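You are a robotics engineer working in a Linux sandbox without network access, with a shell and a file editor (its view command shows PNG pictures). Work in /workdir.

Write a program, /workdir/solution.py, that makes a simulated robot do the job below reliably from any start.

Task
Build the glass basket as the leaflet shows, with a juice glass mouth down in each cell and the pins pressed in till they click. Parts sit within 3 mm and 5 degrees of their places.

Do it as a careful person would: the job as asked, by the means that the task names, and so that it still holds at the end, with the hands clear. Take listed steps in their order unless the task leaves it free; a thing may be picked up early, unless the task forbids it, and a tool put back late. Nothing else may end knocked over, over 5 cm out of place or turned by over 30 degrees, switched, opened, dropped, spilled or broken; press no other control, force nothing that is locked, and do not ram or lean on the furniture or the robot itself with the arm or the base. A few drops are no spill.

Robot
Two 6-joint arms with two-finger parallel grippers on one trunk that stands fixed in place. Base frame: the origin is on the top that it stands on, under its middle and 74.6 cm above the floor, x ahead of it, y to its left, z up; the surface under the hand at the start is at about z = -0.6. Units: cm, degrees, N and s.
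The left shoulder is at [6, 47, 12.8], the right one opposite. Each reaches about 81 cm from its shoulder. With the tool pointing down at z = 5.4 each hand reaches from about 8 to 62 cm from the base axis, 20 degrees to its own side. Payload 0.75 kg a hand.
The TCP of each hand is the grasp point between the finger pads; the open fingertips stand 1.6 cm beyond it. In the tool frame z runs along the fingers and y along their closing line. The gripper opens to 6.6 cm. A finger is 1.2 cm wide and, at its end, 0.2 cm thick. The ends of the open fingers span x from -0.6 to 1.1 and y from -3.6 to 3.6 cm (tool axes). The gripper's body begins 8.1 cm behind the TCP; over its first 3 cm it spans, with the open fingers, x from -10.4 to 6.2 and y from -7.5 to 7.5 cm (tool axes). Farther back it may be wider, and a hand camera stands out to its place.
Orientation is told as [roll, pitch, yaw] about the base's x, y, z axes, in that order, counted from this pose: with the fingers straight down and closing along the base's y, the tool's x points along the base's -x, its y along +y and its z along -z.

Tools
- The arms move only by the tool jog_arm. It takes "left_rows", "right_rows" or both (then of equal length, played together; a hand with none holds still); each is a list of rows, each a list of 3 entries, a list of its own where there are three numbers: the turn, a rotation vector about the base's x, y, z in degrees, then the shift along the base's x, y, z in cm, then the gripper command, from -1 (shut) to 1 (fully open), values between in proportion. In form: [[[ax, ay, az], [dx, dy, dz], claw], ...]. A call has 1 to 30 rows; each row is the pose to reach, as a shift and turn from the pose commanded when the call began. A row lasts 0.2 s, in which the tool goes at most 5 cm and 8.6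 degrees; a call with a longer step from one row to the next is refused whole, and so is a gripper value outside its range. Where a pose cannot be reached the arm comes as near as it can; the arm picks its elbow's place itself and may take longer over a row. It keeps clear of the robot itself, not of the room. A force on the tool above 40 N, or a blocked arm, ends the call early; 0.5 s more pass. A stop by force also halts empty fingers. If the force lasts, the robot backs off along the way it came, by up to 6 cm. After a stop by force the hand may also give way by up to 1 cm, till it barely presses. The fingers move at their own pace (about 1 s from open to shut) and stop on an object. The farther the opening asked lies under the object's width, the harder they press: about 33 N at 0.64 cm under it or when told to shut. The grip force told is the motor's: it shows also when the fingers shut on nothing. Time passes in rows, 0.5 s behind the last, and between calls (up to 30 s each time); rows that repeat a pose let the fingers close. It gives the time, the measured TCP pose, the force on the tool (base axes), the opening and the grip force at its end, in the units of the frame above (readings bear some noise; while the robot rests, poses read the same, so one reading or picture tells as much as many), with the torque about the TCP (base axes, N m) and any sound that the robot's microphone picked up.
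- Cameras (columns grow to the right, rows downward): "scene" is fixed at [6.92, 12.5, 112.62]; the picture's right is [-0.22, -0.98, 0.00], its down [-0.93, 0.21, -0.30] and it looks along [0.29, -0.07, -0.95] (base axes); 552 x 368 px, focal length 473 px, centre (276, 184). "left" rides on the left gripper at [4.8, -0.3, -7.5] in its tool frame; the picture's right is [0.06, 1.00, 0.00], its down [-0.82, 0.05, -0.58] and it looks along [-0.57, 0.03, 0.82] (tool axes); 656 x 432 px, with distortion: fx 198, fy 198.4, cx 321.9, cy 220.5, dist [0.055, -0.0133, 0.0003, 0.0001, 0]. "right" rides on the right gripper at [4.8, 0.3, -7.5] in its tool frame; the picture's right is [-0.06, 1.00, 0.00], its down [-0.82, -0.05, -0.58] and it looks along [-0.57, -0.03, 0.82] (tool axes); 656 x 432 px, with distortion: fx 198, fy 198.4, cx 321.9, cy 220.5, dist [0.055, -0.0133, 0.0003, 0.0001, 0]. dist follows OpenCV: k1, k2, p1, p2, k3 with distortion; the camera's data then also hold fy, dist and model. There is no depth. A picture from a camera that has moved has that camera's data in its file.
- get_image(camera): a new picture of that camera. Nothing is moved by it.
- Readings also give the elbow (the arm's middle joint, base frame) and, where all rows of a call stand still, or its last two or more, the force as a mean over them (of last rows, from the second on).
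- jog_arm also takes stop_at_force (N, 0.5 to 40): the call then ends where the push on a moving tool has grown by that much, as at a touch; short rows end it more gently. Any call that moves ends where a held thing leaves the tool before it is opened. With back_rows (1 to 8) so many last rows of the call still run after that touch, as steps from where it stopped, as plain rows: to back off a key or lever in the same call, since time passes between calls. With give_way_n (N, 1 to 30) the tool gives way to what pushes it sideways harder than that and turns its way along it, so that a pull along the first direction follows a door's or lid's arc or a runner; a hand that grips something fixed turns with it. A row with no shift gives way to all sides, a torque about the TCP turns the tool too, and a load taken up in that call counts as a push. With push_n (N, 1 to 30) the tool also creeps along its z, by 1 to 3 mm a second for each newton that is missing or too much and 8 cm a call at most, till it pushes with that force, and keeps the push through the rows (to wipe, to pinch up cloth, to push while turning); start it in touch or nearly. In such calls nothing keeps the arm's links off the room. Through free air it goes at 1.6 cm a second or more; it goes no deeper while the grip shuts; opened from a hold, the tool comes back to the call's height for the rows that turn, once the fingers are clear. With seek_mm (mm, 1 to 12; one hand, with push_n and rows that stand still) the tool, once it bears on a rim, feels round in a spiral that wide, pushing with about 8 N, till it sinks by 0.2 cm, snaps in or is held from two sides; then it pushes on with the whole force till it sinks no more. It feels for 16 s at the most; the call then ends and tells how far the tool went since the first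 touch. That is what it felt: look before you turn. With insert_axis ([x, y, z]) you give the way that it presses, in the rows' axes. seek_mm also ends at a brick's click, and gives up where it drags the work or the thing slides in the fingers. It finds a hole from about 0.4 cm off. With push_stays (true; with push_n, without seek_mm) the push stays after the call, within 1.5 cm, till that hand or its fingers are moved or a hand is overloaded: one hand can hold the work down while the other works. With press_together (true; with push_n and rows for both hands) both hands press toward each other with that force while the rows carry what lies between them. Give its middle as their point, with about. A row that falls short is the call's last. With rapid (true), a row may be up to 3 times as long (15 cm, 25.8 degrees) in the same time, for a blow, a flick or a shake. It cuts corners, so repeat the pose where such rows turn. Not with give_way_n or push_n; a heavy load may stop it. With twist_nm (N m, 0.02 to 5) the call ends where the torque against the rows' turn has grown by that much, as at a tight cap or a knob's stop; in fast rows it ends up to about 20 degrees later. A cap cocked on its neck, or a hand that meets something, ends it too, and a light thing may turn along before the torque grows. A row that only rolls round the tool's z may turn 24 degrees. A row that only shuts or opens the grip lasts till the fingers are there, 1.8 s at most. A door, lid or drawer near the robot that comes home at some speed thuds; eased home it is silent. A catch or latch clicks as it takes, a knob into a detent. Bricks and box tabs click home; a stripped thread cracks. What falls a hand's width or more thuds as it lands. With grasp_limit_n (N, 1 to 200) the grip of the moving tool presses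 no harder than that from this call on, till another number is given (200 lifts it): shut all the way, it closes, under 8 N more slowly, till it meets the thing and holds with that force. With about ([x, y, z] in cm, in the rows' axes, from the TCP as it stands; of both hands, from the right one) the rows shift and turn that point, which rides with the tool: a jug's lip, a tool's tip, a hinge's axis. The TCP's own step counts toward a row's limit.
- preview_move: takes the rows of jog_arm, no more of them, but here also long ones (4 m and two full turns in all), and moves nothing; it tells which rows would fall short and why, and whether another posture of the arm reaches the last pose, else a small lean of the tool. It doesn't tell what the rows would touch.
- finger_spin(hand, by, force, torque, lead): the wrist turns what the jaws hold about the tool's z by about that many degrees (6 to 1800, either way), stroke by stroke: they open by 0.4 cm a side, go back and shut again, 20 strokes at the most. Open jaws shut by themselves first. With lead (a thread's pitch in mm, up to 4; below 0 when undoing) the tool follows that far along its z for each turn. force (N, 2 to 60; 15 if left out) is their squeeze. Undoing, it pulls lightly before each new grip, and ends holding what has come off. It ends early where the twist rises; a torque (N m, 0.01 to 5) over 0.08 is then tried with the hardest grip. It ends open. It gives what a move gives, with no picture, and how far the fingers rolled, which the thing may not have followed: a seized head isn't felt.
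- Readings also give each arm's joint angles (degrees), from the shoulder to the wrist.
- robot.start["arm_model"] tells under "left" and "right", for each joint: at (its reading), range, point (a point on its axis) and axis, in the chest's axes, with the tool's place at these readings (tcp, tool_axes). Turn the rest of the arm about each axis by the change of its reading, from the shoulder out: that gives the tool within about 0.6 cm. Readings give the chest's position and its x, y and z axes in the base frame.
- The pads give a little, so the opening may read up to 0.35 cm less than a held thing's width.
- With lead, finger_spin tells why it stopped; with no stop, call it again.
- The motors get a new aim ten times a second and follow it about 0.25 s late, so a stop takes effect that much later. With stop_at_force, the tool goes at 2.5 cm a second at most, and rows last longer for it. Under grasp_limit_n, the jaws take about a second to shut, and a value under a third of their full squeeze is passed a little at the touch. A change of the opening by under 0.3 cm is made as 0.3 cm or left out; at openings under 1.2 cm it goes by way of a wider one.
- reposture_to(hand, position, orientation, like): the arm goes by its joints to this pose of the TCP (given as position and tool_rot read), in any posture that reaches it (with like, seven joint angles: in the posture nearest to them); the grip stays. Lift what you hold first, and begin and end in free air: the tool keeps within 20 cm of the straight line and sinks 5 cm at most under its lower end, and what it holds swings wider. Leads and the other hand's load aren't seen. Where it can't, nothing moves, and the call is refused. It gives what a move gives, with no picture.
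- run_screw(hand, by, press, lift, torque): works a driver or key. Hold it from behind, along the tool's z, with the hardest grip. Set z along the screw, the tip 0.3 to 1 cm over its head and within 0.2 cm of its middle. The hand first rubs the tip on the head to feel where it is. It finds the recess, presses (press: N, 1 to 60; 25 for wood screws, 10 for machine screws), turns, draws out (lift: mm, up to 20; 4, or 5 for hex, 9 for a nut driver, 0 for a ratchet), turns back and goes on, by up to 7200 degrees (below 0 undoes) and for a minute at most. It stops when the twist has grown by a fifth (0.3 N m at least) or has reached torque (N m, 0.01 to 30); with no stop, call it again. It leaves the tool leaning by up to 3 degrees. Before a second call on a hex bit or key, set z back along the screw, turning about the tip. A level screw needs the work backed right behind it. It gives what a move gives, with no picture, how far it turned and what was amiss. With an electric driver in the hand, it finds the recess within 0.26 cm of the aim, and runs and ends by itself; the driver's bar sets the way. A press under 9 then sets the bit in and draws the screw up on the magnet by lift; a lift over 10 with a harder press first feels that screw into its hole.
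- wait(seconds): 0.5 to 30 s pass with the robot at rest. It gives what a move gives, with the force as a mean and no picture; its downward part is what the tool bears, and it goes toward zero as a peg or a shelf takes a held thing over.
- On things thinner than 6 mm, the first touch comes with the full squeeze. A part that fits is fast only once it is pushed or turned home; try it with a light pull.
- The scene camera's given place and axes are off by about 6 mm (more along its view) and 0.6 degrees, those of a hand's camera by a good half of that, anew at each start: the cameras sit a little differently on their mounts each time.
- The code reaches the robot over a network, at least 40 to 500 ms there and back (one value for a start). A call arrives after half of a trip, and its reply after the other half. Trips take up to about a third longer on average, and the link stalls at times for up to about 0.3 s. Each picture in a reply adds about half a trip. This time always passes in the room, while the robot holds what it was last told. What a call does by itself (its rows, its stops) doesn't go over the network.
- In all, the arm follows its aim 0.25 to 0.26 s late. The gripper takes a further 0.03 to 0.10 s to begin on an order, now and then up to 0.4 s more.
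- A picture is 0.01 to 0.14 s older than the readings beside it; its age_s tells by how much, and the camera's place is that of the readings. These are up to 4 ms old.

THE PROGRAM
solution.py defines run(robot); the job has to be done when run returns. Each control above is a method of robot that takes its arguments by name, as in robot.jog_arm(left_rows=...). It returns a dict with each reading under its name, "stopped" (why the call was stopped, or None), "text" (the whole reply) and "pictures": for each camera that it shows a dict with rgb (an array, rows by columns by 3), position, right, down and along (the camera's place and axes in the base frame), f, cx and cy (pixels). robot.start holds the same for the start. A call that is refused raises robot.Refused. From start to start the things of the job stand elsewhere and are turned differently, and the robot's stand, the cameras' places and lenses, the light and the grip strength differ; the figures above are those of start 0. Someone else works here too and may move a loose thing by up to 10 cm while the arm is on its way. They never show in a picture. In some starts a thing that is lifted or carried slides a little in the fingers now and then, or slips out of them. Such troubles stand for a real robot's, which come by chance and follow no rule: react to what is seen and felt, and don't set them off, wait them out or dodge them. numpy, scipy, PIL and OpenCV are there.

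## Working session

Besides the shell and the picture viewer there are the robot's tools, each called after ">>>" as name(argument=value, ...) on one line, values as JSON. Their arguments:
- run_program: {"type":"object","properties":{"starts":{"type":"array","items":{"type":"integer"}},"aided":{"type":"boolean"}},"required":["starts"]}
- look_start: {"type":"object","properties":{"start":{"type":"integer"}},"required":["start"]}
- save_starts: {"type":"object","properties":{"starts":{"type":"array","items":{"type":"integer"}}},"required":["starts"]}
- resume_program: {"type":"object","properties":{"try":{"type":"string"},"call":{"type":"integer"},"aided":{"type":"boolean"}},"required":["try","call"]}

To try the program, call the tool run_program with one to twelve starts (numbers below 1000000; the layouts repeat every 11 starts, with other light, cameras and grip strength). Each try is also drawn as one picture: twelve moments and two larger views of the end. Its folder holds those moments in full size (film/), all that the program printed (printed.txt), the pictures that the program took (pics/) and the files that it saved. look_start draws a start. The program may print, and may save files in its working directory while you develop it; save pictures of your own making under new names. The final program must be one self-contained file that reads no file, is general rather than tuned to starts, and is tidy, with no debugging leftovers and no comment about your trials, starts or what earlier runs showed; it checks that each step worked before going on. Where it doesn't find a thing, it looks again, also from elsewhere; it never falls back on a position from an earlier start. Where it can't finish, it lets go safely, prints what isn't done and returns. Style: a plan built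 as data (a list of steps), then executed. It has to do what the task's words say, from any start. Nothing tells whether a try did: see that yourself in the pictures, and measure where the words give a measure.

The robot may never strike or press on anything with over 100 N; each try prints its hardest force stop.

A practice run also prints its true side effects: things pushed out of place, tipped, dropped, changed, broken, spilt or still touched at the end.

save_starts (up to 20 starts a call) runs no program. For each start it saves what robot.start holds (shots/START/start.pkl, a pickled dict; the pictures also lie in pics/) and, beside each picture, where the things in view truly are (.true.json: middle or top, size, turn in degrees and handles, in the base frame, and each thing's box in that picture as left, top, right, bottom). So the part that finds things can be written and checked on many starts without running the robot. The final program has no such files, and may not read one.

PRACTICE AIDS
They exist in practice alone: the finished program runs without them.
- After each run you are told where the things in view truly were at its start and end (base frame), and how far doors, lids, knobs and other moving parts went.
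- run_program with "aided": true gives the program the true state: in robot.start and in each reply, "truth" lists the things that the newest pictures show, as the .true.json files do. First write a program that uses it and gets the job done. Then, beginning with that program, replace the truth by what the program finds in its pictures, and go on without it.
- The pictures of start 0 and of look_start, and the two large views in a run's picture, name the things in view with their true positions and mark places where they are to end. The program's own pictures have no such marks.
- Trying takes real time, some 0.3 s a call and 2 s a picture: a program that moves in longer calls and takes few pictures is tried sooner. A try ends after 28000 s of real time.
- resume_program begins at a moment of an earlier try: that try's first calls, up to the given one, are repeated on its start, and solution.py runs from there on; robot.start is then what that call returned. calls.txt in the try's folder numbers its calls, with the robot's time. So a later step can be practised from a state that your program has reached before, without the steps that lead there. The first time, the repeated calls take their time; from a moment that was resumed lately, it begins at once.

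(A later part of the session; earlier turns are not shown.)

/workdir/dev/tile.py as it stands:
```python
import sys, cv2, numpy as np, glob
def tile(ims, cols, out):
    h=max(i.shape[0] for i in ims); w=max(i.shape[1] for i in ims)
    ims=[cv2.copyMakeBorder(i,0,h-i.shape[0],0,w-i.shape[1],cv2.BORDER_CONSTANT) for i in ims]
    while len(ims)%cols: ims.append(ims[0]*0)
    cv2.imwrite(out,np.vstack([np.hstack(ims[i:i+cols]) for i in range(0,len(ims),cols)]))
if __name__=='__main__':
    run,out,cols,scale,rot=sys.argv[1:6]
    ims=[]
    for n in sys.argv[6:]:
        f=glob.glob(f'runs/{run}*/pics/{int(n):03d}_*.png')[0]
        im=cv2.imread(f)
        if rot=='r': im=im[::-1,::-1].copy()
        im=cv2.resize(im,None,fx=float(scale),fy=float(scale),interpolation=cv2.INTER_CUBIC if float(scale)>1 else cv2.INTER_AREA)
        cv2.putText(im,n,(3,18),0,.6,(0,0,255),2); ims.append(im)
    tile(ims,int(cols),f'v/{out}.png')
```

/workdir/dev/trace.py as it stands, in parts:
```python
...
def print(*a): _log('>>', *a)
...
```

```bash
cd /workdir && for s in 0 1 3 4 5; do echo == $s; grep -E '>>|\?\?|!!' runs/013_start$s/log.txt | cut -c1-140; done
```

```text
== 0
63 >> long divider [-.07 .07 -.26 -.56 .47 -.08]
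95 >> long divider [-.09 .08 -.19 .34 .68 -.09]
132 >> short divider [.04 .06 -.03 -.78 .34 -.18]
162 >> short divider [-.02 .07 .09 -1.13 .15 -.32]
215 >> glass [-.03 -.11 .09 -.05 .04 -.01]
272 >> glass [-.04 .1 .06 -.02 .73 -.04]
323 >> glass [-.09 .06 -.01 -.06 .19 -.07]
361 >> glass [.01 0 .17 .12 -.03 .04]
365 ?? TROUBLE the glass is not where it was
410 >> glass [.4 .36 .19 -.21 .07 -.01]
446 >> glass [-.09 -.05 .14 .04 .24 -.01]
480 >> glass [-.06 .12 .13 -.12 -.03 -.06]
527 ?? TROUBLE the glass does not go into its place
533 >> the glass is not in the fingers as it was
540 >> the glass is not in the fingers as it was
545 >> the glass is not in the fingers as it was
560 >> the glass is not in the fingers as it was
585 ?? TROUBLE the glass does not go into its place
== 1
51 >> long divider [.08 -.13 -.03 -.09 -1.01 .02]
84 >> long divider [.1 -.14 -.03 .26 -.52 .03]
115 >> short divider [-.02 .02 .1 1.51 .06 -.13]
148 >> short divider [-.02 .02 .09 .55 -.14 -.07]
198 >> glass [-.05 .02 .07 -.01 .26 .03]
251 >> glass [-.02 .02 .12 .27 -.18 -.01]
302 >> glass [.09 .35 -.04 -.06 .21 .07]
340 >> glass [.17 .28 .17 -.27 -.12 -.01]
378 >> glass [-.11 .03 .24 .08 2.04 -0]
390 !! stopped in row 5 (right hand): the held thing left the tool; the commanded pose is now the measured one
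390 ?? TROUBLE stopped in row 5 (right hand): the held thing left the tool; the commanded pose is now the measured one
432 >> glass [-.04 .06 .15 -.42 -.07 .04]
468 >> glass [.16 -0 -.15 -3.81 2.36 -0]
503 >> glass [-.04 .04 0 -.41 -.78 0]
516 >> the glass is not in the fingers as it was
538 >> glass [.12 -.29 .09 -.25 .54 .02]
562 ?? TROUBLE the basket is not to be seen
575 ?? TROUBLE the basket is not to be seen
== 3
52 >> long divider [.17 -.15 -.01 -.11 -.47 -.13]
84 >> long divider [.12 -.09 -.18 .07 -.82 -.11]
116 >> short divider [-.07 -.01 .04 1.8 .11 -.21]
146 >> short divider [-.08 -.02 .06 .69 -.31 -.25]
200 >> glass [-.11 .01 .15 .04 .25 .03]
261 >> glass [.03 -.1 .1 .14 .08 -.04]
324 >> glass [-.09 .02 .09 .92 -3.21 -.01]
359 >> glass [.17 -.21 .04 -.16 .27 .04]
395 >> glass [.02 .18 .13 -.03 .17 -.09]
434 >> glass [-.07 .02 .15 -.22 .48 .01]
470 >> glass [0 0 .11 -.43 .42 -.1]
507 >> glass [-.07 .32 .1 -.36 .09 -.05]
522 >> the glass is not in the fingers as it was
544 >> glass [-.04 .12 .1 -.31 .4 .02]
569 >> frame [0 0 0 0 0 0]
572 ?? TROUBLE the rack is not where it was
575 ?? TROUBLE the rack is not where it was
== 4
51 >> long divider [.17 -.22 0 .12 -.82 -.18]
86 >> long divider [.09 -.1 -.13 -.18 -.86 -.13]
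123 >> short divider [-0 -.01 -.02 1.79 -.09 -.21]
160 >> short divider [.01 -.02 .05 .94 .03 -.12]
209 >> glass [-.03 -.14 .13 .47 -.37 .01]
260 >> glass [.05 .12 .13 -.83 .78 -.01]
310 >> glass [-.24 .2 -0 .07 .28 -.11]
348 >> glass [.18 .15 .18 -.54 .78 -.04]
384 >> glass [-0 .01 -.04 -1.52 1.29 .03]
419 >> glass [-.07 .03 .15 .33 .78 0]
456 >> glass [.11 -.13 .17 .84 .53 -.1]
492 >> glass [.37 .38 .09 .18 .73 .04]
529 >> glass [.23 .2 .12 -.24 .89 .02]
551 ?? TROUBLE the basket is not to be seen
561 ?? TROUBLE the basket is not to be seen
== 5
63 ?? TROUBLE the long divider does not go into its place
88 >> long divider [-.1 .09 -.25 -.1 .6 -.12]
120 >> long divider [-.08 .06 -.11 .36 .88 .02]
152 >> short divider [.01 .06 .07 -.56 .49 -.21]
189 >> short divider [-0 -.01 .13 .96 -.01 .09]
252 >> glass [.05 .02 0 -.06 .87 -.09]
306 >> glass [-.05 -.04 .22 .3 .11 -.02]
357 >> glass [.17 .2 -.02 -1.77 -.2 .01]
395 >> glass [.08 .04 -.6 1.05 -1.22 -0]
431 >> glass [.02 -.03 .14 .28 .81 .07]
435 ?? TROUBLE the glass is not where it was
474 >> glass [-.13 -.35 .15 .23 .89 .09]
510 >> glass [.01 .06 .14 -.39 .97 -.08]
545 >> glass [-.06 -.28 .1 -.62 .27 .02]
581 >> glass [-.13 .17 .12 -.23 .68 .02]
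603 ?? TROUBLE the basket is not to be seen
620 >> frame [0 0 0 0 0 0]
650 >> pin [0 0 0 0 0 0]
653 ?? TROUBLE the rack is not where it was
656 ?? TROUBLE the rack is not where it was
```

View /workdir/runs/013_start8/film.png

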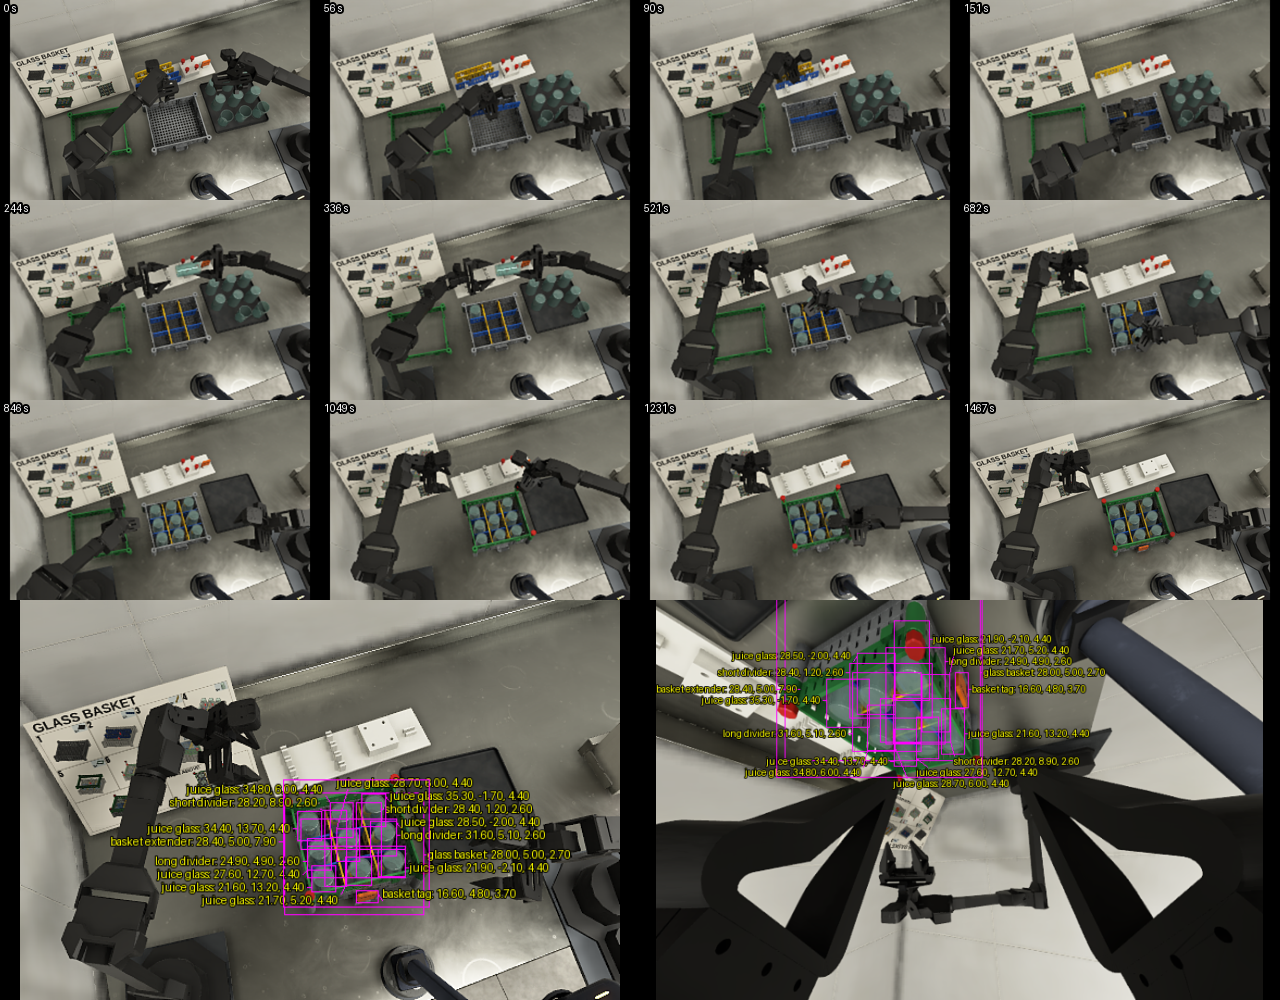

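```bash
cd /workdir && awk '$1>=690 && $1<=730' runs/013_start8/log.txt | cut -c1-170; awk '$1>=752 && $1<=770' runs/013_start8/log.txt | grep -E 'slide|!!' | cut -c1-170; ls runs/013_start8/film; cat runs/013_start8/printed.txt | head -30
```

```text
690 sight right pic690 frame False 0.66 n13 x9 [.01 0 .01 -0 -.02 -0] at [28.5 5.36 10.2]
690 sight left pic689 pin True 0.69 n30 x4 [.07 .03 3.09 .71 -.84 0] at [38.9 17.7 14.6]
690 sight right pic690 pin True 0.78 n47 x1 [.02 .16 .2 .22 .03 -.04] at [38.9 17.9 14.8]
690 >> pin [-.08 -.18 3.3 -.91 .83 -.03]
690 == choose pin 0.0 right tip [0 0 0] tilt 0 skew 0 from [18.2 -6.96 14.4]
691 travel right [18.3 -6.61 20] off [-.04 -.11 .32 .07 -.19 -.04] q [74 12 80 -3 89 -5]
692 sight left pic692 frame False 0.52 n700 x9 [-.01 -0 0 -.01 0 -.02] at [28.5 5.36 10.2]
692 sight left pic692 frame True 0.52 n700 x9 [-.01 -0 0 -.01 0 -.02] at [28.5 5.36 10.2]
692 seek left pic692 frame True 0.52 n700 x9 [-.01 -0 0 -.01 0 -.02] at [28.5 5.36 10.2]
693 sight right pic693 frame True 0.57 n671 x9 [-.02 -0 .02 .04 -.08 .07] at [28.5 5.36 10.2]
693 sight left pic692 pin False 0.00 n0 x9 [0 0 0 0 0 0] at [18.2 -6.97 14.4]
693 sight right pic693 pin True 0.67 n29 x9 [-.05 -.11 -.03 -.02 .25 .02] at [18.1 -7.08 14.4]
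693 >> before [.04 .1 2.76 .3 -.97 -135]
694 grip right 0 0.0 25.9 moved [-0 -0 -.01 -0 -0 -0]
695 slide right [18.2 -6.73 16.8] off [-.05 .02 -0 -.33 .11 -.02] F [-.1 -.8 2] gap 0.0
696 slide right [18.2 -6.73 16] off [-.02 .1 .1 .35 -.05 -.03] F [1.8 3 11.4] gap 0.0
697 slide right [18.2 -6.73 15.5] off [-.01 .25 .57 1.01 -.3 -.08] F [.5 1.8 15.3] gap 0.0
698 slide right [18.2 -6.73 15] off [-.01 .26 1.03 1.58 -.52 -.13] F [.6 3 17.3] gap 0.0
699 slide right [18.2 -6.73 14.5] off [.03 .31 1.52 2.27 -.67 -.07] F [.1 .1 19] gap 0.0
700 slide right [18.2 -6.73 14] off [-.01 .21 1.12 1.96 -.62 -.24] F [-.3 -1 14.7] gap 0.0
701 slide right [18.2 -6.73 13.5] off [0 .18 1.08 1.69 -.48 -.17] F [-.8 -1.6 15.1] gap 0.0
702 slide right [18.2 -6.73 13] off [-.02 .16 1.09 1.78 -.51 -.22] F [.5 1 16.2] gap 0.0
703 !! {'heard': 'snap'}
703 slide right [18.2 -6.73 12.5] off [-.05 .15 1.15 1.97 -.56 -.28] F [.1 1.4 18.5] gap 0.0
704 slide right [18.2 -6.73 12] off [-.05 .14 1.65 2.45 -.76 -.22] F [-.4 -1 27.8] gap 0.0
705 slide right [18.2 -6.73 11.5] off [-.06 .14 2.16 2.75 -.83 -.14] F [-2.4 -7.5 30.2] gap 0.0
706 slide right [18.2 -6.73 20] off [-.01 .19 .13 .17 .01 .1] F [-1.7 -4.9 -2.7] gap 0.0
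707 grip right 6.6 6.59 0.0 moved [0 0 0 0 0 0]
708 sight left pic708 frame False 0.53 n701 x9 [-.02 -.02 0 -.01 0 .02] at [28.5 5.36 10.2]
708 sight left pic708 frame True 0.53 n701 x9 [-.02 -.02 0 -.01 0 .02] at [28.4 5.34 10.2]
708 seek left pic708 frame True 0.53 n701 x9 [-.02 -.02 0 -.01 0 .02] at [28.4 5.34 10.2]
709 sight right pic709 frame True 0.55 n672 x9 [0 .01 -.01 -.01 -.03 .04] at [28.4 5.33 10.2]
709 sight left pic708 pin False 0.00 n0 x9 [0 0 0 0 0 0] at [18.1 -7.01 11.6]
709 sight right pic709 pin True 0.69 n29 x1 [-.01 -.03 .13 -.05 .12 0] at [18.1 -7.04 11.7]
709 >> after [.01 .03 .13 .05 -.12 0]
709 == choose pin 0.2 right tip [0 0 0] tilt 0 skew 0 from [39.3 -6.55 14.4]
710 travel right [39.6 -6.3 20] off [.39 -0 .02 -.2 -.38 -.19] q [51 39 35 -4 105 2]
711 sight left pic711 frame False 0.53 n701 x9 [0 -0 0 -0 0 0] at [28.4 5.33 10.2]
711 sight left pic711 frame True 0.53 n701 x9 [0 -0 0 -0 0 0] at [28.4 5.33 10.2]
711 seek left pic711 frame True 0.53 n701 x9 [0 -0 0 -0 0 0] at [28.4 5.33 10.2]
712 sight right pic712 frame True 0.63 n216 x9 [-.02 -.03 .01 .01 .01 .13] at [28.4 5.33 10.2]
712 sight left pic711 pin True 0.90 n48 x1 [.02 -0 .06 .05 -.2 -0] at [39.3 -6.56 14.4]
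712 sight right pic712 pin True 0.62 n29 x9 [-.04 -.04 -.03 .13 -.24 -0] at [39.3 -6.6 14.4]
712 >> before [.05 .08 2.85 -1.61 -1.22 -165]
713 grip right 0 0.0 25.5 moved [.13 .09 -.19 .3 -.26 -.15]
714 slide right [39.5 -6.35 16.8] off [.01 -.44 -.06 .06 -.07 -.46] F [8.3 10.4 1.8] gap 0.0
715 slide right [39.5 -6.35 16.8] off [-.23 .06 -.06 .14 -.15 .36] F [-6.1 -8 -2.8] gap 0.0
716 slide right [39.5 -6.35 16.8] off [-.03 .09 -.03 .21 -.22 .08] F [-5.9 -7.7 -3.2] gap 0.0
717 slide right [39.5 -6.35 16] off [-.08 .05 .12 .22 -.21 -0] F [7.2 9.2 3.2] gap 0.0
718 slide right [39.5 -6.35 15.5] off [.01 .16 .58 .59 -.54 .06] F [4.7 7.7 10.2] gap 0.0
719 slide right [39.5 -6.35 15] off [-.09 .11 1.08 .88 -.67 .03] F [0 -.9 6] gap 0.0
720 slide right [39.5 -6.35 14.5] off [-.07 .2 1.39 1.4 -.99 .06] F [2.8 4.1 20.8] gap 0.0
721 slide right [39.5 -6.35 14] off [-.01 .31 1.92 1.99 -1.39 .02] F [-5 -4.7 17.3] gap 0.0
722 slide right [39.5 -6.35 13.5] off [-.02 .3 2.42 2.28 -1.51 -.01] F [-1.1 -1.3 22.3] gap 0.0
723 slide right [39.5 -6.35 13] off [-.04 .2 1.94 1.84 -1.11 -.07] F [.6 .2 20.4] gap 0.0
724 slide right [39.5 -6.35 12.5] off [-.01 .16 1.94 1.77 -1.32 -.23] F [-1.2 -.2 20.7] gap 0.0
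725 slide right [39.5 -6.35 12] off [-.01 .17 2.44 1.93 -1.46 -.05] F [-7.4 -9.3 20.2] gap 0.0
726 !! {'heard': 'snap'}
726 slide right [39.5 -6.35 11.5] off [-.05 .11 2.19 1.64 -1.2 .11] F [-2.3 -2.3 20.8] gap 0.0
727 slide right [39.5 -6.35 20] off [-.08 .15 -.07 -.1 .36 -.01] F [-3.3 -4.4 -1.8] gap 0.0
728 grip right 6.6 6.54 0.0 moved [.01 .01 -.01 .08 -.07 -.01]
729 sight left pic729 frame False 0.47 n701 x9 [-.01 .01 -0 0 0 -0] at [28.4 5.33 10.2]
729 sight left pic729 frame True 0.47 n701 x9 [-.01 .01 -0 0 0 -0] at [28.4 5.33 10.2]
729 seek left pic729 frame True 0.47 n701 x9 [-.01 .01 -0 0 0 -0] at [28.4 5.33 10.2]
730 sight right pic730 frame True 0.59 n224 x9 [-.04 -.02 .01 .01 .01 .03] at [28.4 5.34 10.2]
730 sight left pic729 pin True 0.92 n30 x1 [.03 -0 .34 -.1 -.04 0] at [39.3 -6.51 11.9]
730 sight right pic730 pin True 0.74 n29 x1 [-.04 -.03 -.03 -.01 .12 -0] at [39.3 -6.55 11.8]
730 >> after [.01 .03 .31 .11 -.08 0]
730 == choose pin 0.0 left tip [0 0 0] tilt 0 skew 0 from [17.6 17 14.4]
757 slide left [39.1 17.6 17.4] off [.03 0 -.18 .34 .08 -.18] F [6 -5.6 1.6] gap 0.0
758 slide left [39.1 17.6 16.6] off [-.02 -.18 .14 .05 -.21 -.23] F [2.8 -3.5 3.5] gap 0.0
759 slide left [39.1 17.6 16.1] off [.02 -.21 .28 -.1 -.36 -.06] F [3.1 -2 6] gap 0.0
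760 slide left [39.1 17.6 15.6] off [-.02 -.24 .45 -.39 -.64 -.2] F [2.9 -4.2 11.7] gap 0.0
761 slide left [39.1 17.6 15.1] off [-.03 -.26 .89 -.81 -.78 -.12] F [.9 -2.7 13.8] gap 0.0
762 slide left [39.1 17.6 14.6] off [-.02 -.38 1.35 -1.45 -1.42 -.27] F [0 -.5 17.6] gap 0.0
763 slide left [39.1 17.6 14.1] off [.03 -.46 1.82 -1.95 -1.77 -.3] F [-1.4 .3 19.3] gap 0.0
764 slide left [39.1 17.6 13.6] off [-.08 -.45 1.06 -1.4 -.91 -.33] F [-2.4 1.7 13] gap 0.0
765 slide left [39.1 17.6 13.1] off [-.09 -.51 1.37 -1.47 -1.14 -.15] F [-3.3 1.8 16.1] gap 0.0
766 slide left [39.1 17.6 12.6] off [-.04 -.57 1.26 -1.48 -1.14 -.08] F [-1 -1.2 15.3] gap 0.0
767 !! {'heard': 'snap'}
767 slide left [39.1 17.6 12.1] off [-.08 -.53 1.46 -1.77 -1.42 -.12] F [2 -3.4 19.1] gap 0.0
768 slide left [39.1 17.6 20.6] off [-.06 -.16 .24 -.49 -.3 -.06] F [-5.5 4.3 -3.2] gap 0.0
00_0s.png
01_56s.png
02_90s.png
03_151s.png
04_244s.png
05_336s.png
06_521s.png
07_682s.png
08_846s.png
09_1049s.png
10_1231s.png
11_1467s.png
built 19 troubles 1 543 the basket is not to be seen
```

```bash
cd /workdir && awk '$1>=520 && $1<=566' runs/013_start8/log.txt | cut -c1-170; cat dev/lib.py
```

```text
520 grip right 6.6 6.58 0.0 moved [-.04 .07 .09 .07 .07 .03]
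521 sight left pic521 basket True 0.72 n324 x1 [-0 -0 -0 0 0 -.01] at [28.7 5.68 6.1]
522 sight right pic522 basket True 0.45 n244 x9 [-.02 -.05 -.01 -.11 -.01 -.05] at [28.7 5.68 6.1]
522 sight left pic521 glass True 0.72 n49 x1 [0 -.03 .04 -1.44 -.38 .02] at [22.1 -2.1 8.76]
522 sight right pic522 glass True 0.48 n80 x9 [.02 -.01 .01 .9 1.4 -.01] at [22.2 -2.11 8.76]
522 >> glass [.03 -.04 .04 -.52 1.03 0]
522 == choose frame 1.9 left tip [0 11.6 -2.6] tilt 20 skew 0 from [31.5 39.9 4.01]
523 travel right [13 -10.3 30.1] off [-.12 .1 .19 -.31 -.17 .03] q [84 -19 103 -11 61 11]
524 travel left [31 28.4 8.15] off [-.51 .12 .18 -.25 -.18 -.95] q [-46 -11 134 18 43 -55]
525 sight left pic525 frame True 0.68 n286 x9 [.1 -.03 .03 .08 .1 .04] at [31.6 39.9 4.02]
526 grip left 2.1 2.18 0.1 moved [-.05 -.05 -.01 -.18 .21 .13]
527 slide left [31.1 28.3 6.45] off [-.24 .19 -.26 .43 .64 -.22] F [-1.3 .5 3.1] gap 2.18
528 slide left [31.1 28.3 6.45] off [.09 -.05 .09 -.26 .05 .35] F [.6 -.4 -3.1] gap 2.18
529 slide left [31.1 28.3 3.07] off [-.13 0 .02 -.45 .06 -.1] F [0 -1.2 2.9] gap 2.18
530 slide left [31.1 28.3 3.07] off [.02 -.05 -.04 .02 .03 -.03] F [-2.8 3.4 .2] gap 2.18
531 grip left 0 0.45 33.1 moved [-.05 0 -0 .11 .21 -.26]
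532 slide left [31.1 28.3 6.03] off [-.11 -.05 .04 -.39 -.27 .5] F [.4 .4 -7.1] gap 0.45
534 travel left [28.8 17.2 15.2] off [.39 -.04 -.71 1.75 .02 .79] q [-45 14 89 -16 91 136]
535 sight right pic535 basket True 0.75 n337 x1 [.06 -.01 0 -.01 -.03 -.01] at [28.7 5.68 6.1]
536 sight left pic536 basket True 0.53 n52 x9 [-.02 -.13 -.04 -.02 -.05 -.31] at [28.7 5.61 6.1]
536 sight right pic535 frame True 0.61 n735 x9 [.13 -.07 -.32 1.51 -.47 -.3] at [29.4 5.61 14.8]
537 slide left [28.6 17.2 11.3] off [.03 .15 -0 .7 -.49 -.02] F [1.9 -1.8 -.1] gap 0.45
538 sight right pic538 basket False 0.56 n266 x9 [-.02 -.02 .01 .03 -.02 -.01] at [28.7 5.61 6.1]
538 sight right pic538 basket True 0.56 n266 x9 [-.02 -.02 .01 .03 -.02 -.01] at [28.7 5.59 6.1]
538 seek right pic538 basket True 0.56 n266 x9 [-.02 -.02 .01 .03 -.02 -.01] at [28.7 5.59 6.1]
539 sight left pic539 basket True 0.48 n29 x9 [.1 0 -.01 .01 -.02 -.02] at [28.7 5.58 6.09]
539 sight right pic538 frame True 0.63 n775 x9 [.09 -.02 .01 -.13 .31 .17] at [28.8 5.72 12.2]
540 slide left [28.6 17.2 10.7] off [.04 .04 .08 -.01 -.02 -.04] F [1 .4 .7] gap 0.45
541 slide left [28.6 17.2 9.83] off [0 .06 .02 -.13 -.1 .03] F [1.1 .3 1] gap 0.45
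542 slide left [28.6 17.2 8.95] off [.05 .11 .32 -.23 -.09 .23] F [1.9 .1 10.7] gap 0.45
543 sight right pic543 basket False 0.24 n121 x9 [1.56 -.57 -0 .02 -0 .48] at [28.7 5.58 6.09]
543 seek right pic543 basket False 0.32 n126 x11 [1.53 7.25 -.01 -.05 .04 .18] at [28.7 5.58 6.09]
543 ?? TROUBLE the basket is not to be seen
544 travel left [28.6 17.2 15.2] off [.13 -.09 -.02 -.21 -.1 -.1] q [-44 12 91 -17 89 138]
545 sight right pic545 basket True 0.74 n340 x1 [-.32 -.34 0 -.02 -0 .74] at [28.4 5.25 6.1]
546 sight left pic546 basket True 0.53 n64 x9 [.01 .07 .02 .18 .08 .09] at [28.4 5.26 6.11]
546 sight right pic545 frame True 0.56 n723 x9 [-.02 .04 .69 .01 -.59 .23] at [28.8 5.5 16.9]
547 slide left [28.2 16.8 10.6] off [-.1 .03 .15 -.04 -.04 -.1] F [.5 -.9 -.1] gap 0.45
548 sight right pic548 basket False 0.50 n261 x9 [-.02 -.02 .01 -0 -.01 .07] at [28.4 5.26 6.11]
548 sight right pic548 basket True 0.50 n261 x9 [-.02 -.02 .01 -0 -.01 .07] at [28.4 5.24 6.12]
548 seek right pic548 basket True 0.50 n261 x9 [-.02 -.02 .01 -0 -.01 .07] at [28.4 5.24 6.12]
549 sight left pic549 basket True 0.61 n23 x9 [-.1 -.04 .01 -.05 .02 .05] at [28.4 5.23 6.12]
549 sight right pic548 frame True 0.62 n772 x9 [-.13 -.03 -.04 .09 .16 -.01] at [28.3 5.29 12.4]
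550 slide left [28.2 16.9 10.1] off [-.12 .06 -.07 -.03 .01 .16] F [.5 -.2 .7] gap 0.45
551 slide left [28.2 16.9 10.1] off [.05 -.13 -.01 -.12 -.09 .1] F [-4.5 4.6 -2.8] gap 0.45
552 slide left [28.2 16.9 10.1] off [-.1 -0 .05 .27 .31 -.02] F [2.8 -3.3 -3.7] gap 0.45
553 slide left [28.2 16.9 10.1] off [-.04 .08 .03 .27 .21 -.13] F [3.1 -3.6 -4] gap 0.45
554 slide left [28.2 16.8 9.18] off [.13 .04 -.01 .05 -.27 .08] F [-.6 -.4 1] gap 0.45
555 slide left [28.2 16.8 8.31] off [.19 .06 .32 -.14 -.24 .02] F [1.9 .7 11.7] gap 0.45
556 sight right pic556 basket False 0.28 n118 x9 [1.64 -.41 0 .01 -0 -.01] at [28.4 5.23 6.12]
556 seek right pic556 basket True 0.56 n48 x11 [-.41 2.08 -0 .01 -.02 -.37] at [28 7.31 6.12]
557 sight left pic557 basket False 0.04 n35 x9 [-.01 -.07 .05 -.06 .02 -.06] at [28 7.31 6.12]
557 sight right pic556 frame True 0.63 n728 x9 [-.03 -.03 -.07 .27 .16 -.12] at [28.5 5.26 10.3]
557 -- riding frame 0.08 [.57 -2.04 .03 .13 -.08 .27]
558 grip left 1.35 1.34 0.1 moved [-.09 -.02 -.28 -.47 .03 -.15]
559 slide left [28.3 16.9 13.4] off [.1 -.17 .16 -.64 -.46 -.14] F [.3 -.1 -3.2] gap 1.34
560 grip left 6.6 6.58 0.1 moved [.07 .05 .2 -.19 -.19 -.13]
561 sight right pic561 basket False 0.28 n111 x9 [.08 -.08 -0 -.01 .01 .39] at [28 7.31 6.12]
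561 seek right pic561 basket True 0.45 n54 x11 [1.87 5.28 0 -0 .02 .69] at [29.8 12.6 6.12]
562 sight left pic562 basket False 0.08 n124 x9 [.02 .14 -.04 .09 -.04 -.28] at [29.8 12.6 6.12]
562 sight right pic561 frame False 0.17 n696 x9 [.01 -.02 -.49 .12 3.42 0] at [29.8 12.6 10.2]
562 >> frame [0 0 0 0 0 0]
562 == choose pin 0.0 right tip [.34 0 -1.39] tilt 25 skew 0 from [54 -11 6.71]
563 travel left [41.8 29.6 28.1] off [.39 .19 .25 -.35 -.37 .22] q [-7 3 83 -40 91 89]
564 travel right [54 -11 10.8] off [.18 -.16 -.11 .43 .09 -.16] q [37 35 66 -2 56 -4]
565 sight right pic565 rack True 0.66 n481 x9 [-.17 -.1 -.04 -.2 -.07 .09] at [48.9 8.37 -.92]
565 sight right pic565 pin True 0.68 n37 x1 [-.09 -.03 -0 .59 -.92 .03] at [53.8 -11.1 6.72]
566 grip right 3.56 3.58 0.1 moved [.04 .03 -.01 .07 -.08 -.01]
import os; os.environ["OPENBLAS_NUM_THREADS"]="1"
import sys,pickle,glob,time; sys.path.insert(0,'dev')
for f in sorted(glob.glob('src/*.py')): exec(compile(open(f).read(),f,'exec'))
from tile import tile
np.set_printoptions(suppress=True,linewidth=200,precision=2)
def draw(view,items,scale=1,reach=2):
    im=cv2.resize(np.clip(255*(view.rgb[:,:,::-1]/255)**.8*(.6+.4*view.clear[...,None])+30*(1-view.clear[...,None])*[1,0,0],0,255).astype(np.uint8),None,fx=scale,fy=scale,interpolation=cv2.INTER_CUBIC)
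    for sh,T in items:
        i,f,nn,w=view.measure(sh,T,reach); px=view.pixels(apply(T,sh.points[i]))
        for p,q,ww in zip(px,f,w):
            a=((p+.5)*scale).astype(int); im[a[1]-(scale>1):a[1]+1,a[0]-(scale>1):a[0]+1]=(0,255,255) if ww>.2 and norm(p-q)<.8 else (255,0,255)
    return im[::-1,::-1].copy()
from types import SimpleNamespace as NS
def view7(i,k,_c={}):
    from s7 import shots
    if 'L' not in _c: _c['L']=pickle.load(open('dev/lay.pkl','rb'))
    P,M=_c['L'][i]['cams'][k]; return View(shots(i)[k]['pic'],NS(pose=P,gap=6.6,camera=NS(pose=P@M))),_c['L'][i]
```

```bash
cd /workdir && awk '$1>=480 && $1<=535' runs/013_start0/log.txt | grep -v 'basket' | cut -c1-150;  awk '$1>=361 && $1<=372' runs/013_start0/log.txt | cut -c1-150 | grep -v 'sight right pic362'
```

```text
480 sight left pic479 glass True 0.83 n57 x1 [-.12 .03 .01 -.05 .42 -.01] at [38.8 -8.62 8.62]
480 sight right pic480 glass True 0.74 n82 x1 [.08 .1 .12 -.07 -.44 -.05] at [38.9 -8.52 8.74]
480 >> glass [-.06 .12 .13 -.12 -.03 -.06]
481 travel right [33.3 -29.2 30.2] off [-.22 .08 -.01 -.02 .32 .35] q [34 -6 81 -0 102 19]
482 sight right pic482 glass True 0.96 n88 x1 [-.02 .06 -.04 .16 -.28 -0] at [39.3 -22.7 8.52]
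482 sight right pic482 glass True 0.90 n63 x1 [-.05 .04 .05 -.37 .18 0] at [25.7 -38.1 8.78]
482 == choose glass 0.0 right tip [.16 0 -2.49] tilt 10 skew 0 from [39.3 -22.7 8.52]
483 travel right [39.5 -22.6 12.7] off [.04 -.18 -.03 -.27 -.37 .18] q [37 6 102 -2 59 8]
484 sight right pic484 glass True 0.90 n84 x1 [.05 -.02 .08 -.06 -.05 -0] at [39.4 -22.7 8.6]
485 grip right 6.8 6.61 0.0 moved [0 0 0 0 0 0]
486 slide right [39.6 -22.6 11] off [-.03 .09 0 .3 .17 -.08] F [1.1 .7 1.6] gap 6.61
487 slide right [39.6 -22.6 7.75] off [-.1 -.05 .12 .12 -.16 -.15] F [1.9 .4 2.8] gap 6.61
488 grip right 0 4.79 32.8 moved [.02 -.02 -.09 -.08 -.04 .18]
489 slide right [39.5 -22.7 10.8] off [-.09 -.15 -.19 -.5 .31 -.05] F [0 .4 -5.4] gap 4.79
490 travel right [32.4 -8.03 18.8] off [-.05 .27 -.11 .1 .32 -.01] q [57 15 78 0 75 2]
492 sight left pic491 glass True 0.66 n59 x9 [.01 -.01 -.19 3.74 -1.58 .05] at [32.3 -7.89 19.4]
492 sight right pic492 glass False 0.17 n64 x9 [-.03 -.05 -.01 .3 .17 .09] at [32.3 -7.89 19.4]
493 slide right [32.3 -8.04 15.2] off [.16 .05 .1 .33 -.2 .08] F [.9 .9 1] gap 4.72
495 sight left pic494 glass True 0.70 n64 x2 [.02 -.05 .29 3.43 -.8 .18] at [32.5 -8.12 16.2]
495 sight right pic495 glass False 0.27 n64 x9 [-.18 -.28 -.16 -.41 -.16 -.11] at [32.5 -8.12 16.2]
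496 slide right [32.3 -8.05 14.3] off [-.03 -.1 .07 .1 -.09 .21] F [-4 -7.1 -3.9] gap 4.72
497 slide right [32.3 -8.04 13.5] off [.09 .26 .39 .55 -.67 .29] F [2.7 4.3 6.6] gap 4.72
498 slide right [32.3 -8.04 12.8] off [.18 .61 .93 1.51 -1.23 .4] F [2.2 4 8.7] gap 4.72
500 sight left pic499 glass True 0.73 n55 x2 [-.11 -.23 .58 3.39 -1.1 .27] at [32.3 -7.77 15.2]
500 sight right pic500 glass False 0.15 n57 x9 [.02 -.04 0 .14 .51 .06] at [32.3 -7.77 15.2]
500 -- riding glass 3.08 [.08 .33 2.79 4.82 -2.36 .61]
501 slide right [32.5 -7.43 18.1] off [.05 .08 -.13 -.3 .1 -.29] F [.8 1 -4.8] gap 4.72
503 sight left pic502 glass True 0.63 n57 x9 [-.16 -.33 -.48 -1.7 -.23 -.07] at [32.2 -8 19]
503 sight right pic503 glass False 0.18 n67 x9 [-.17 -.1 -.07 -.31 -.64 -.06] at [32.2 -8 19]
504 slide right [32.5 -7.52 14.8] off [-.08 .08 .05 .12 -.13 .03] F [-1 -.9 -.5] gap 4.72
506 sight left pic505 glass True 0.61 n53 x9 [-.25 -.37 .42 4.62 -2.12 .34] at [32 -8.43 16.3]
506 sight right pic506 glass False 0.30 n62 x9 [-.2 -.36 -.19 -.5 .36 -1.03] at [32 -8.43 16.3]
507 slide right [32.7 -7.28 13.6] off [.11 -.12 .06 .23 -.12 -.27] F [-4.7 -7.6 -3.7] gap 4.72
508 slide right [32.7 -7.28 13.6] off [-.05 -.02 -.01 .15 -.06 -.07] F [-4.6 -8 -2.8] gap 4.72
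509 slide right [32.7 -7.27 12.9] off [.05 .32 .47 .7 -.32 .63] F [1.7 1.6 6.1] gap 4.72
510 slide right [32.7 -7.27 12.1] off [.04 .67 .94 1.17 -.88 1.33] F [2.5 6.4 10.5] gap 4.72
512 sight left pic511 glass True 0.59 n37 x9 [.09 .17 .32 -6.6 3.11 .31] at [32.4 -7.29 15]
512 sight right pic512 glass False 0.27 n70 x9 [-.28 -.45 -.34 .24 -.59 .52] at [32.4 -7.29 15]
512 -- riding glass 2.84 [.16 .81 2.52 -5.41 2.17 1.68]
513 slide right [32.8 -6.56 17.8] off [.1 .09 -.05 .08 -.03 .01] F [.2 -.7 -3.8] gap 4.72
515 sight left pic514 glass True 0.53 n48 x9 [.25 .36 .33 -1.4 1.91 -.34] at [32.7 -6.81 20]
515 sight right pic515 glass False 0.21 n57 x9 [.24 .27 .11 -.27 .83 .44] at [32.7 -6.81 20]
516 slide right [32.7 -7.53 13.7] off [-.05 -0 -.06 -.51 .27 .22] F [5 8.9 -.3] gap 4.72
518 sight left pic517 glass True 0.61 n54 x9 [.07 0 -.3 -0 .15 .1] at [32.5 -8.14 15.5]
518 sight right pic518 glass False 0.21 n68 x9 [-.32 -.63 -.37 .45 -.53 .38] at [32.5 -8.14 15.5]
519 slide right [32.7 -7.53 13.4] off [.04 .01 .23 .39 -.13 .13] F [5.3 8.6 .5] gap 4.72
520 slide right [32.7 -7.53 13.4] off [.01 .03 .21 .33 -.21 .22] F [1.8 4 4.7] gap 4.72
521 slide right [32.7 -7.53 13.4] off [-.05 .06 .17 .07 -.38 .48] F [-1.2 -.6 3.9] gap 4.72
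522 slide right [32.7 -7.53 13.4] off [-.01 .05 .17 .25 -.14 .32] F [1.1 2.4 9.9] gap 4.72
523 slide right [32.6 -7.52 12.6] off [.12 .31 .76 1.17 -.58 .34] F [1.6 4.8 12.6] gap 4.72
524 slide right [32.6 -7.52 11.9] off [.23 .7 1.24 2.18 -1.42 .93] F [5.7 10.3 18.1] gap 4.72
526 sight left pic525 glass True 0.57 n46 x9 [-.07 -.21 .21 -.96 1.46 .3] at [32.5 -7.72 15.2]
526 sight right pic526 glass False 0.19 n55 x9 [.26 .56 .32 -.51 .16 -.4] at [32.5 -7.72 15.2]
526 -- riding glass 2.78 [.31 .37 2.72 1.15 -.03 1.24]
527 slide right [32.9 -6.82 17.6] off [.02 -.13 -.57 -.67 .63 -.86] F [.6 1.1 -4.7] gap 4.72
527 ?? TROUBLE the glass does not go into its place
528 travel right [31.4 -7.77 17.6] off [.05 .07 -.12 -.14 .37 -.27] q [55 19 73 8 82 -89]
530 sight left pic529 glass True 0.50 n64 x9 [1.69 -.93 -.7 -1.57 -.06 1.03] at [34 -9.06 18.8]
530 sight right pic530 glass False 0.13 n65 x9 [-.04 -0 .02 2.21 -.77 .39] at [34 -9.06 18.8]
531 slide right [29.7 -6.71 14.5] off [-.05 .06 .04 -.13 -0 .06] F [5.7 6.2 -.2] gap 4.72
533 sight left pic532 glass False 0.36 n59 x9 [-.54 .25 .32 -1 -5.33 -.46] at [32.2 -8.02 15.9]
533 sight right pic533 glass False 0.34 n70 x9 [-.39 .19 .07 .56 -6.5 .31] at [32.2 -8.02 15.9]
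533 >> the glass is not in the fingers as it was
534 slide right [29.8 -6.71 13.9] off [.03 -.07 .02 .16 .13 -.15] F [3.5 6.3 .4] gap 4.72
535 slide right [29.8 -6.71 13.2] off [.08 -.08 -.25 -.11 .11 .19] F [-.7 -.1 .6] gap 4.69
361 sight right pic361 basket True 0.73 n225 x1 [.03 .01 .01 -.08 -.05 .01] at [32.9 -.46 6.08]
361 sight left pic360 glass True 0.66 n60 x9 [-.04 .01 .12 .24 .15 .01] at [39.5 -1.01 8.77]
361 sight right pic361 glass True 0.70 n81 x1 [.05 -0 .05 -.12 -.19 .02] at [39.6 -1.01 8.82]
361 >> glass [.01 0 .17 .12 -.03 .04]
362 travel right [36.9 -30.8 30.2] off [.09 -.05 .1 .04 -.01 .26] q [29 -1 75 -0 103 17]
363 sight right pic363 glass True 0.95 n85 x1 [-0 .03 .01 -.2 -.22 -0] at [39.9 -31.2 8.64]
363 sight right pic363 glass True 0.96 n87 x1 [-.01 .02 -.01 -.24 -.2 0] at [40.5 -39.7 8.4]
363 sight right pic363 glass True 0.96 n87 x1 [-0 .04 .02 .19 -.29 -0] at [39.4 -22.8 8.58]
363 sight right pic363 glass True 0.90 n86 x1 [-.02 .02 .01 -.36 .01 0] at [32.1 -40.2 8.68]
363 sight right pic363 glass True 0.89 n86 x1 [-.02 .05 .01 .41 .3 -0] at [30.9 -23.4 8.78]
363 == choose glass 0.0 right tip [.16 0 -2.49] tilt 10 skew 0 from [32.1 -40.2 8.68]
364 travel right [32.3 -40.2 12.8] off [-.27 .07 .32 .29 -.55 -.26] q [16 -21 130 -0 58 2]
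365 sight right pic365 glass False 0.06 n84 x9 [.02 -.5 .02 -.02 -0 0] at [32.1 -40.2 8.68]
365 ?? TROUBLE the glass is not where it was
366 travel right [15.9 -16.5 30.1] off [-.24 .29 -.2 -.46 .01 .39] q [74 -30 111 -1 60 2]
367 travel right [36.9 -30.7 30.2] off [.4 -.2 -.1 .3 .13 -.07] q [28 -0 75 0 103 17]
368 sight right pic368 glass True 0.95 n85 x1 [-.01 -.02 .04 -.13 -.26 -0] at [39.9 -31.3 8.68]
368 sight right pic368 glass True 0.94 n87 x1 [-0 -.02 .01 -.39 -.2 0] at [40.5 -39.8 8.4]
368 sight right pic368 glass True 0.96 n87 x1 [-.01 -.02 -.01 .32 -.18 -0] at [39.4 -22.8 8.57]
368 sight right pic368 glass False 0.05 n86 x9 [.02 .71 -.07 0 -0 -0] at [32.1 -40.2 8.68]
368 sight right pic368 glass True 0.89 n86 x1 [-0 -.05 .01 .31 -.05 -0] at [30.9 -23.4 8.79]
368 spot pic368 d[ 39.9 -31.3] d[ 40.5 -39.8] d[ 39.4 -22.8] d[ 30.9 -23.4]
369 travel right [36.7 -30 30.2] off [.24 .02 -.06 .11 -.09 -.09] q [30 -0 75 -0 103 -16]
370 spot pic370 d[ 39.9 -31.3] d[ 40.5 -39.8] d[ 39.4 -22.8] d[ 30.9 -23.4]
371 travel right [42.8 -25.3 30.2] off [.03 .06 .02 -.25 -.15 .11] q [32 17 52 -1 110 48]
372 spot pic372 d[ 39.9 -31.3] d[ 40.5 -39.8] d[ 39.4 -22.8] d[ 30.9 -23.4]
```

```bash
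cd /workdir && python3 dev/show.py 013_start0 2 1 484 492 491 494 368 482
```

```text
(no output)
```

View /workdir/v/a.png

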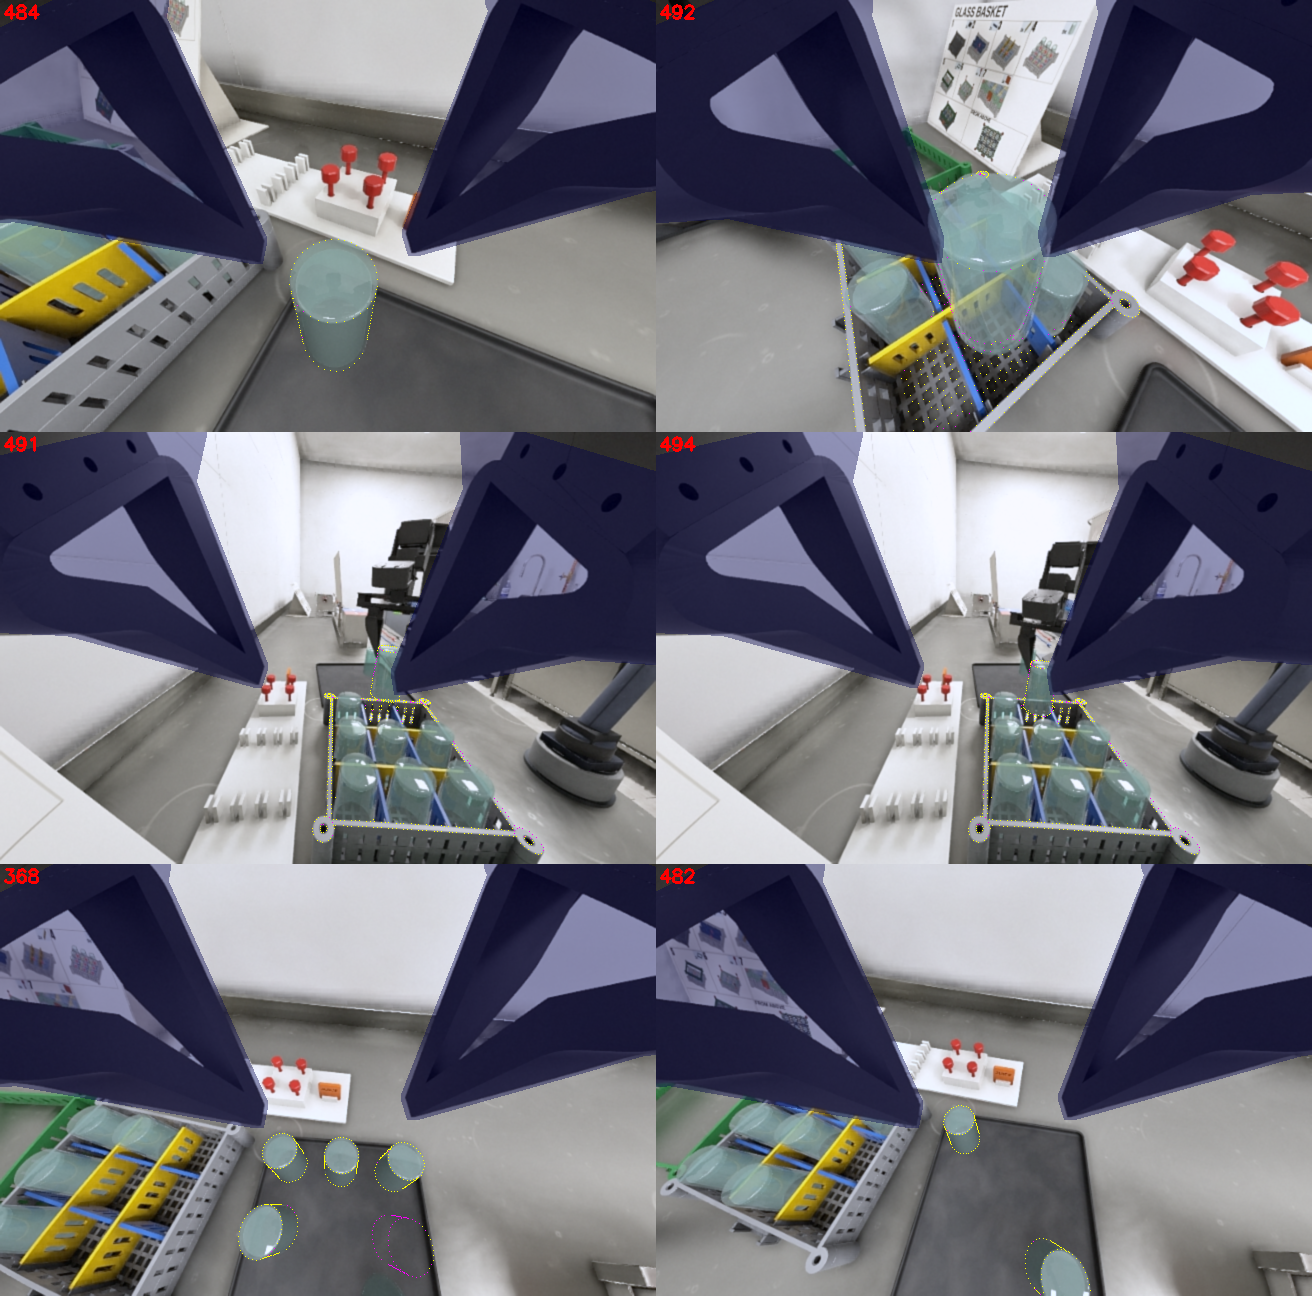

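```bash
cd /workdir && python3 dev/show.py 013_start0 3 3 492:260,160,410,370 495:260,160,410,370 500:260,160,410,370 r491:330,180,480,310 r494:330,180,480,310 r499:330,180,480,310; grep -n "grip.* 0 [0-9]" runs/013_start*/log.txt | wc -l; python3 - <<'E'
import re,glob
for f in sorted(glob.glob('runs/013_start*/log.txt')):
    g0=None; out=[]
    for l in open(f):
        if '== choose' in l: kind=l.split()[3]
        m=re.match(r'(\d+) grip (\w+) (\S+) (\S+)',l)
        if m:
            if m[3]=='0': g0=(m[2],float(m[4]),m[1]); out.append([kind,m[1],g0[1]])
            elif g0 and g0[0]==m[2]: g0=None
        m=re.match(r'(\d+) slide (\w+).* gap (\S+)',l)
        if m and g0 and m[2]==g0[0] and abs(float(m[3])-out[-1][-1])>.015: out[-1]+= [m[1],float(m[3])]
    print(f,[o for o in out if len(o)>3])
E
```

```text
192
runs/013_start0/log.txt [['long', '69', 0.32, '70', 0.28], ['short', '138', 0.32, '139', 0.28], ['glass', '185', 4.72, '194', 4.65], ['glass', '293', 4.69, '301', 4.65], ['glass', '333', 4.79, '338', 4.76], ['glass', '488', 4.79, '493', 4.72, '535', 4.69, '581', 4.65, '582', 4.69]]
runs/013_start1/log.txt [['glass', '349', 4.7, '363', 4.65, '364', 4.62]]
runs/013_start3/log.txt [['short', '91', 0.32, '92', 0.28], ['glass', '518', 4.65, '519', 4.62, '537', 4.65]]
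runs/013_start4/log.txt [['short', '95', 0.33, '96', 0.3], ['short', '134', 0.47, '135', 0.3], ['glass', '178', 4.72, '191', 4.7], ['glass', '280', 4.8, '288', 4.65], ['glass', '500', 4.78, '519', 4.75, '522', 4.78], ['frame', '538', 0.45, '550', 0.47, '555', 0.45, '560', 0.47]]
runs/013_start5/log.txt [['short', '127', 0.34, '128', 0.31]]
runs/013_start8/log.txt [['glass', '221', 4.69, '244', 4.67], ['glass', '262', 5.25, '263', 5.34], ['glass', '314', 4.7, '334', 4.66], ['glass', '461', 4.7, '480', 4.67]]
```

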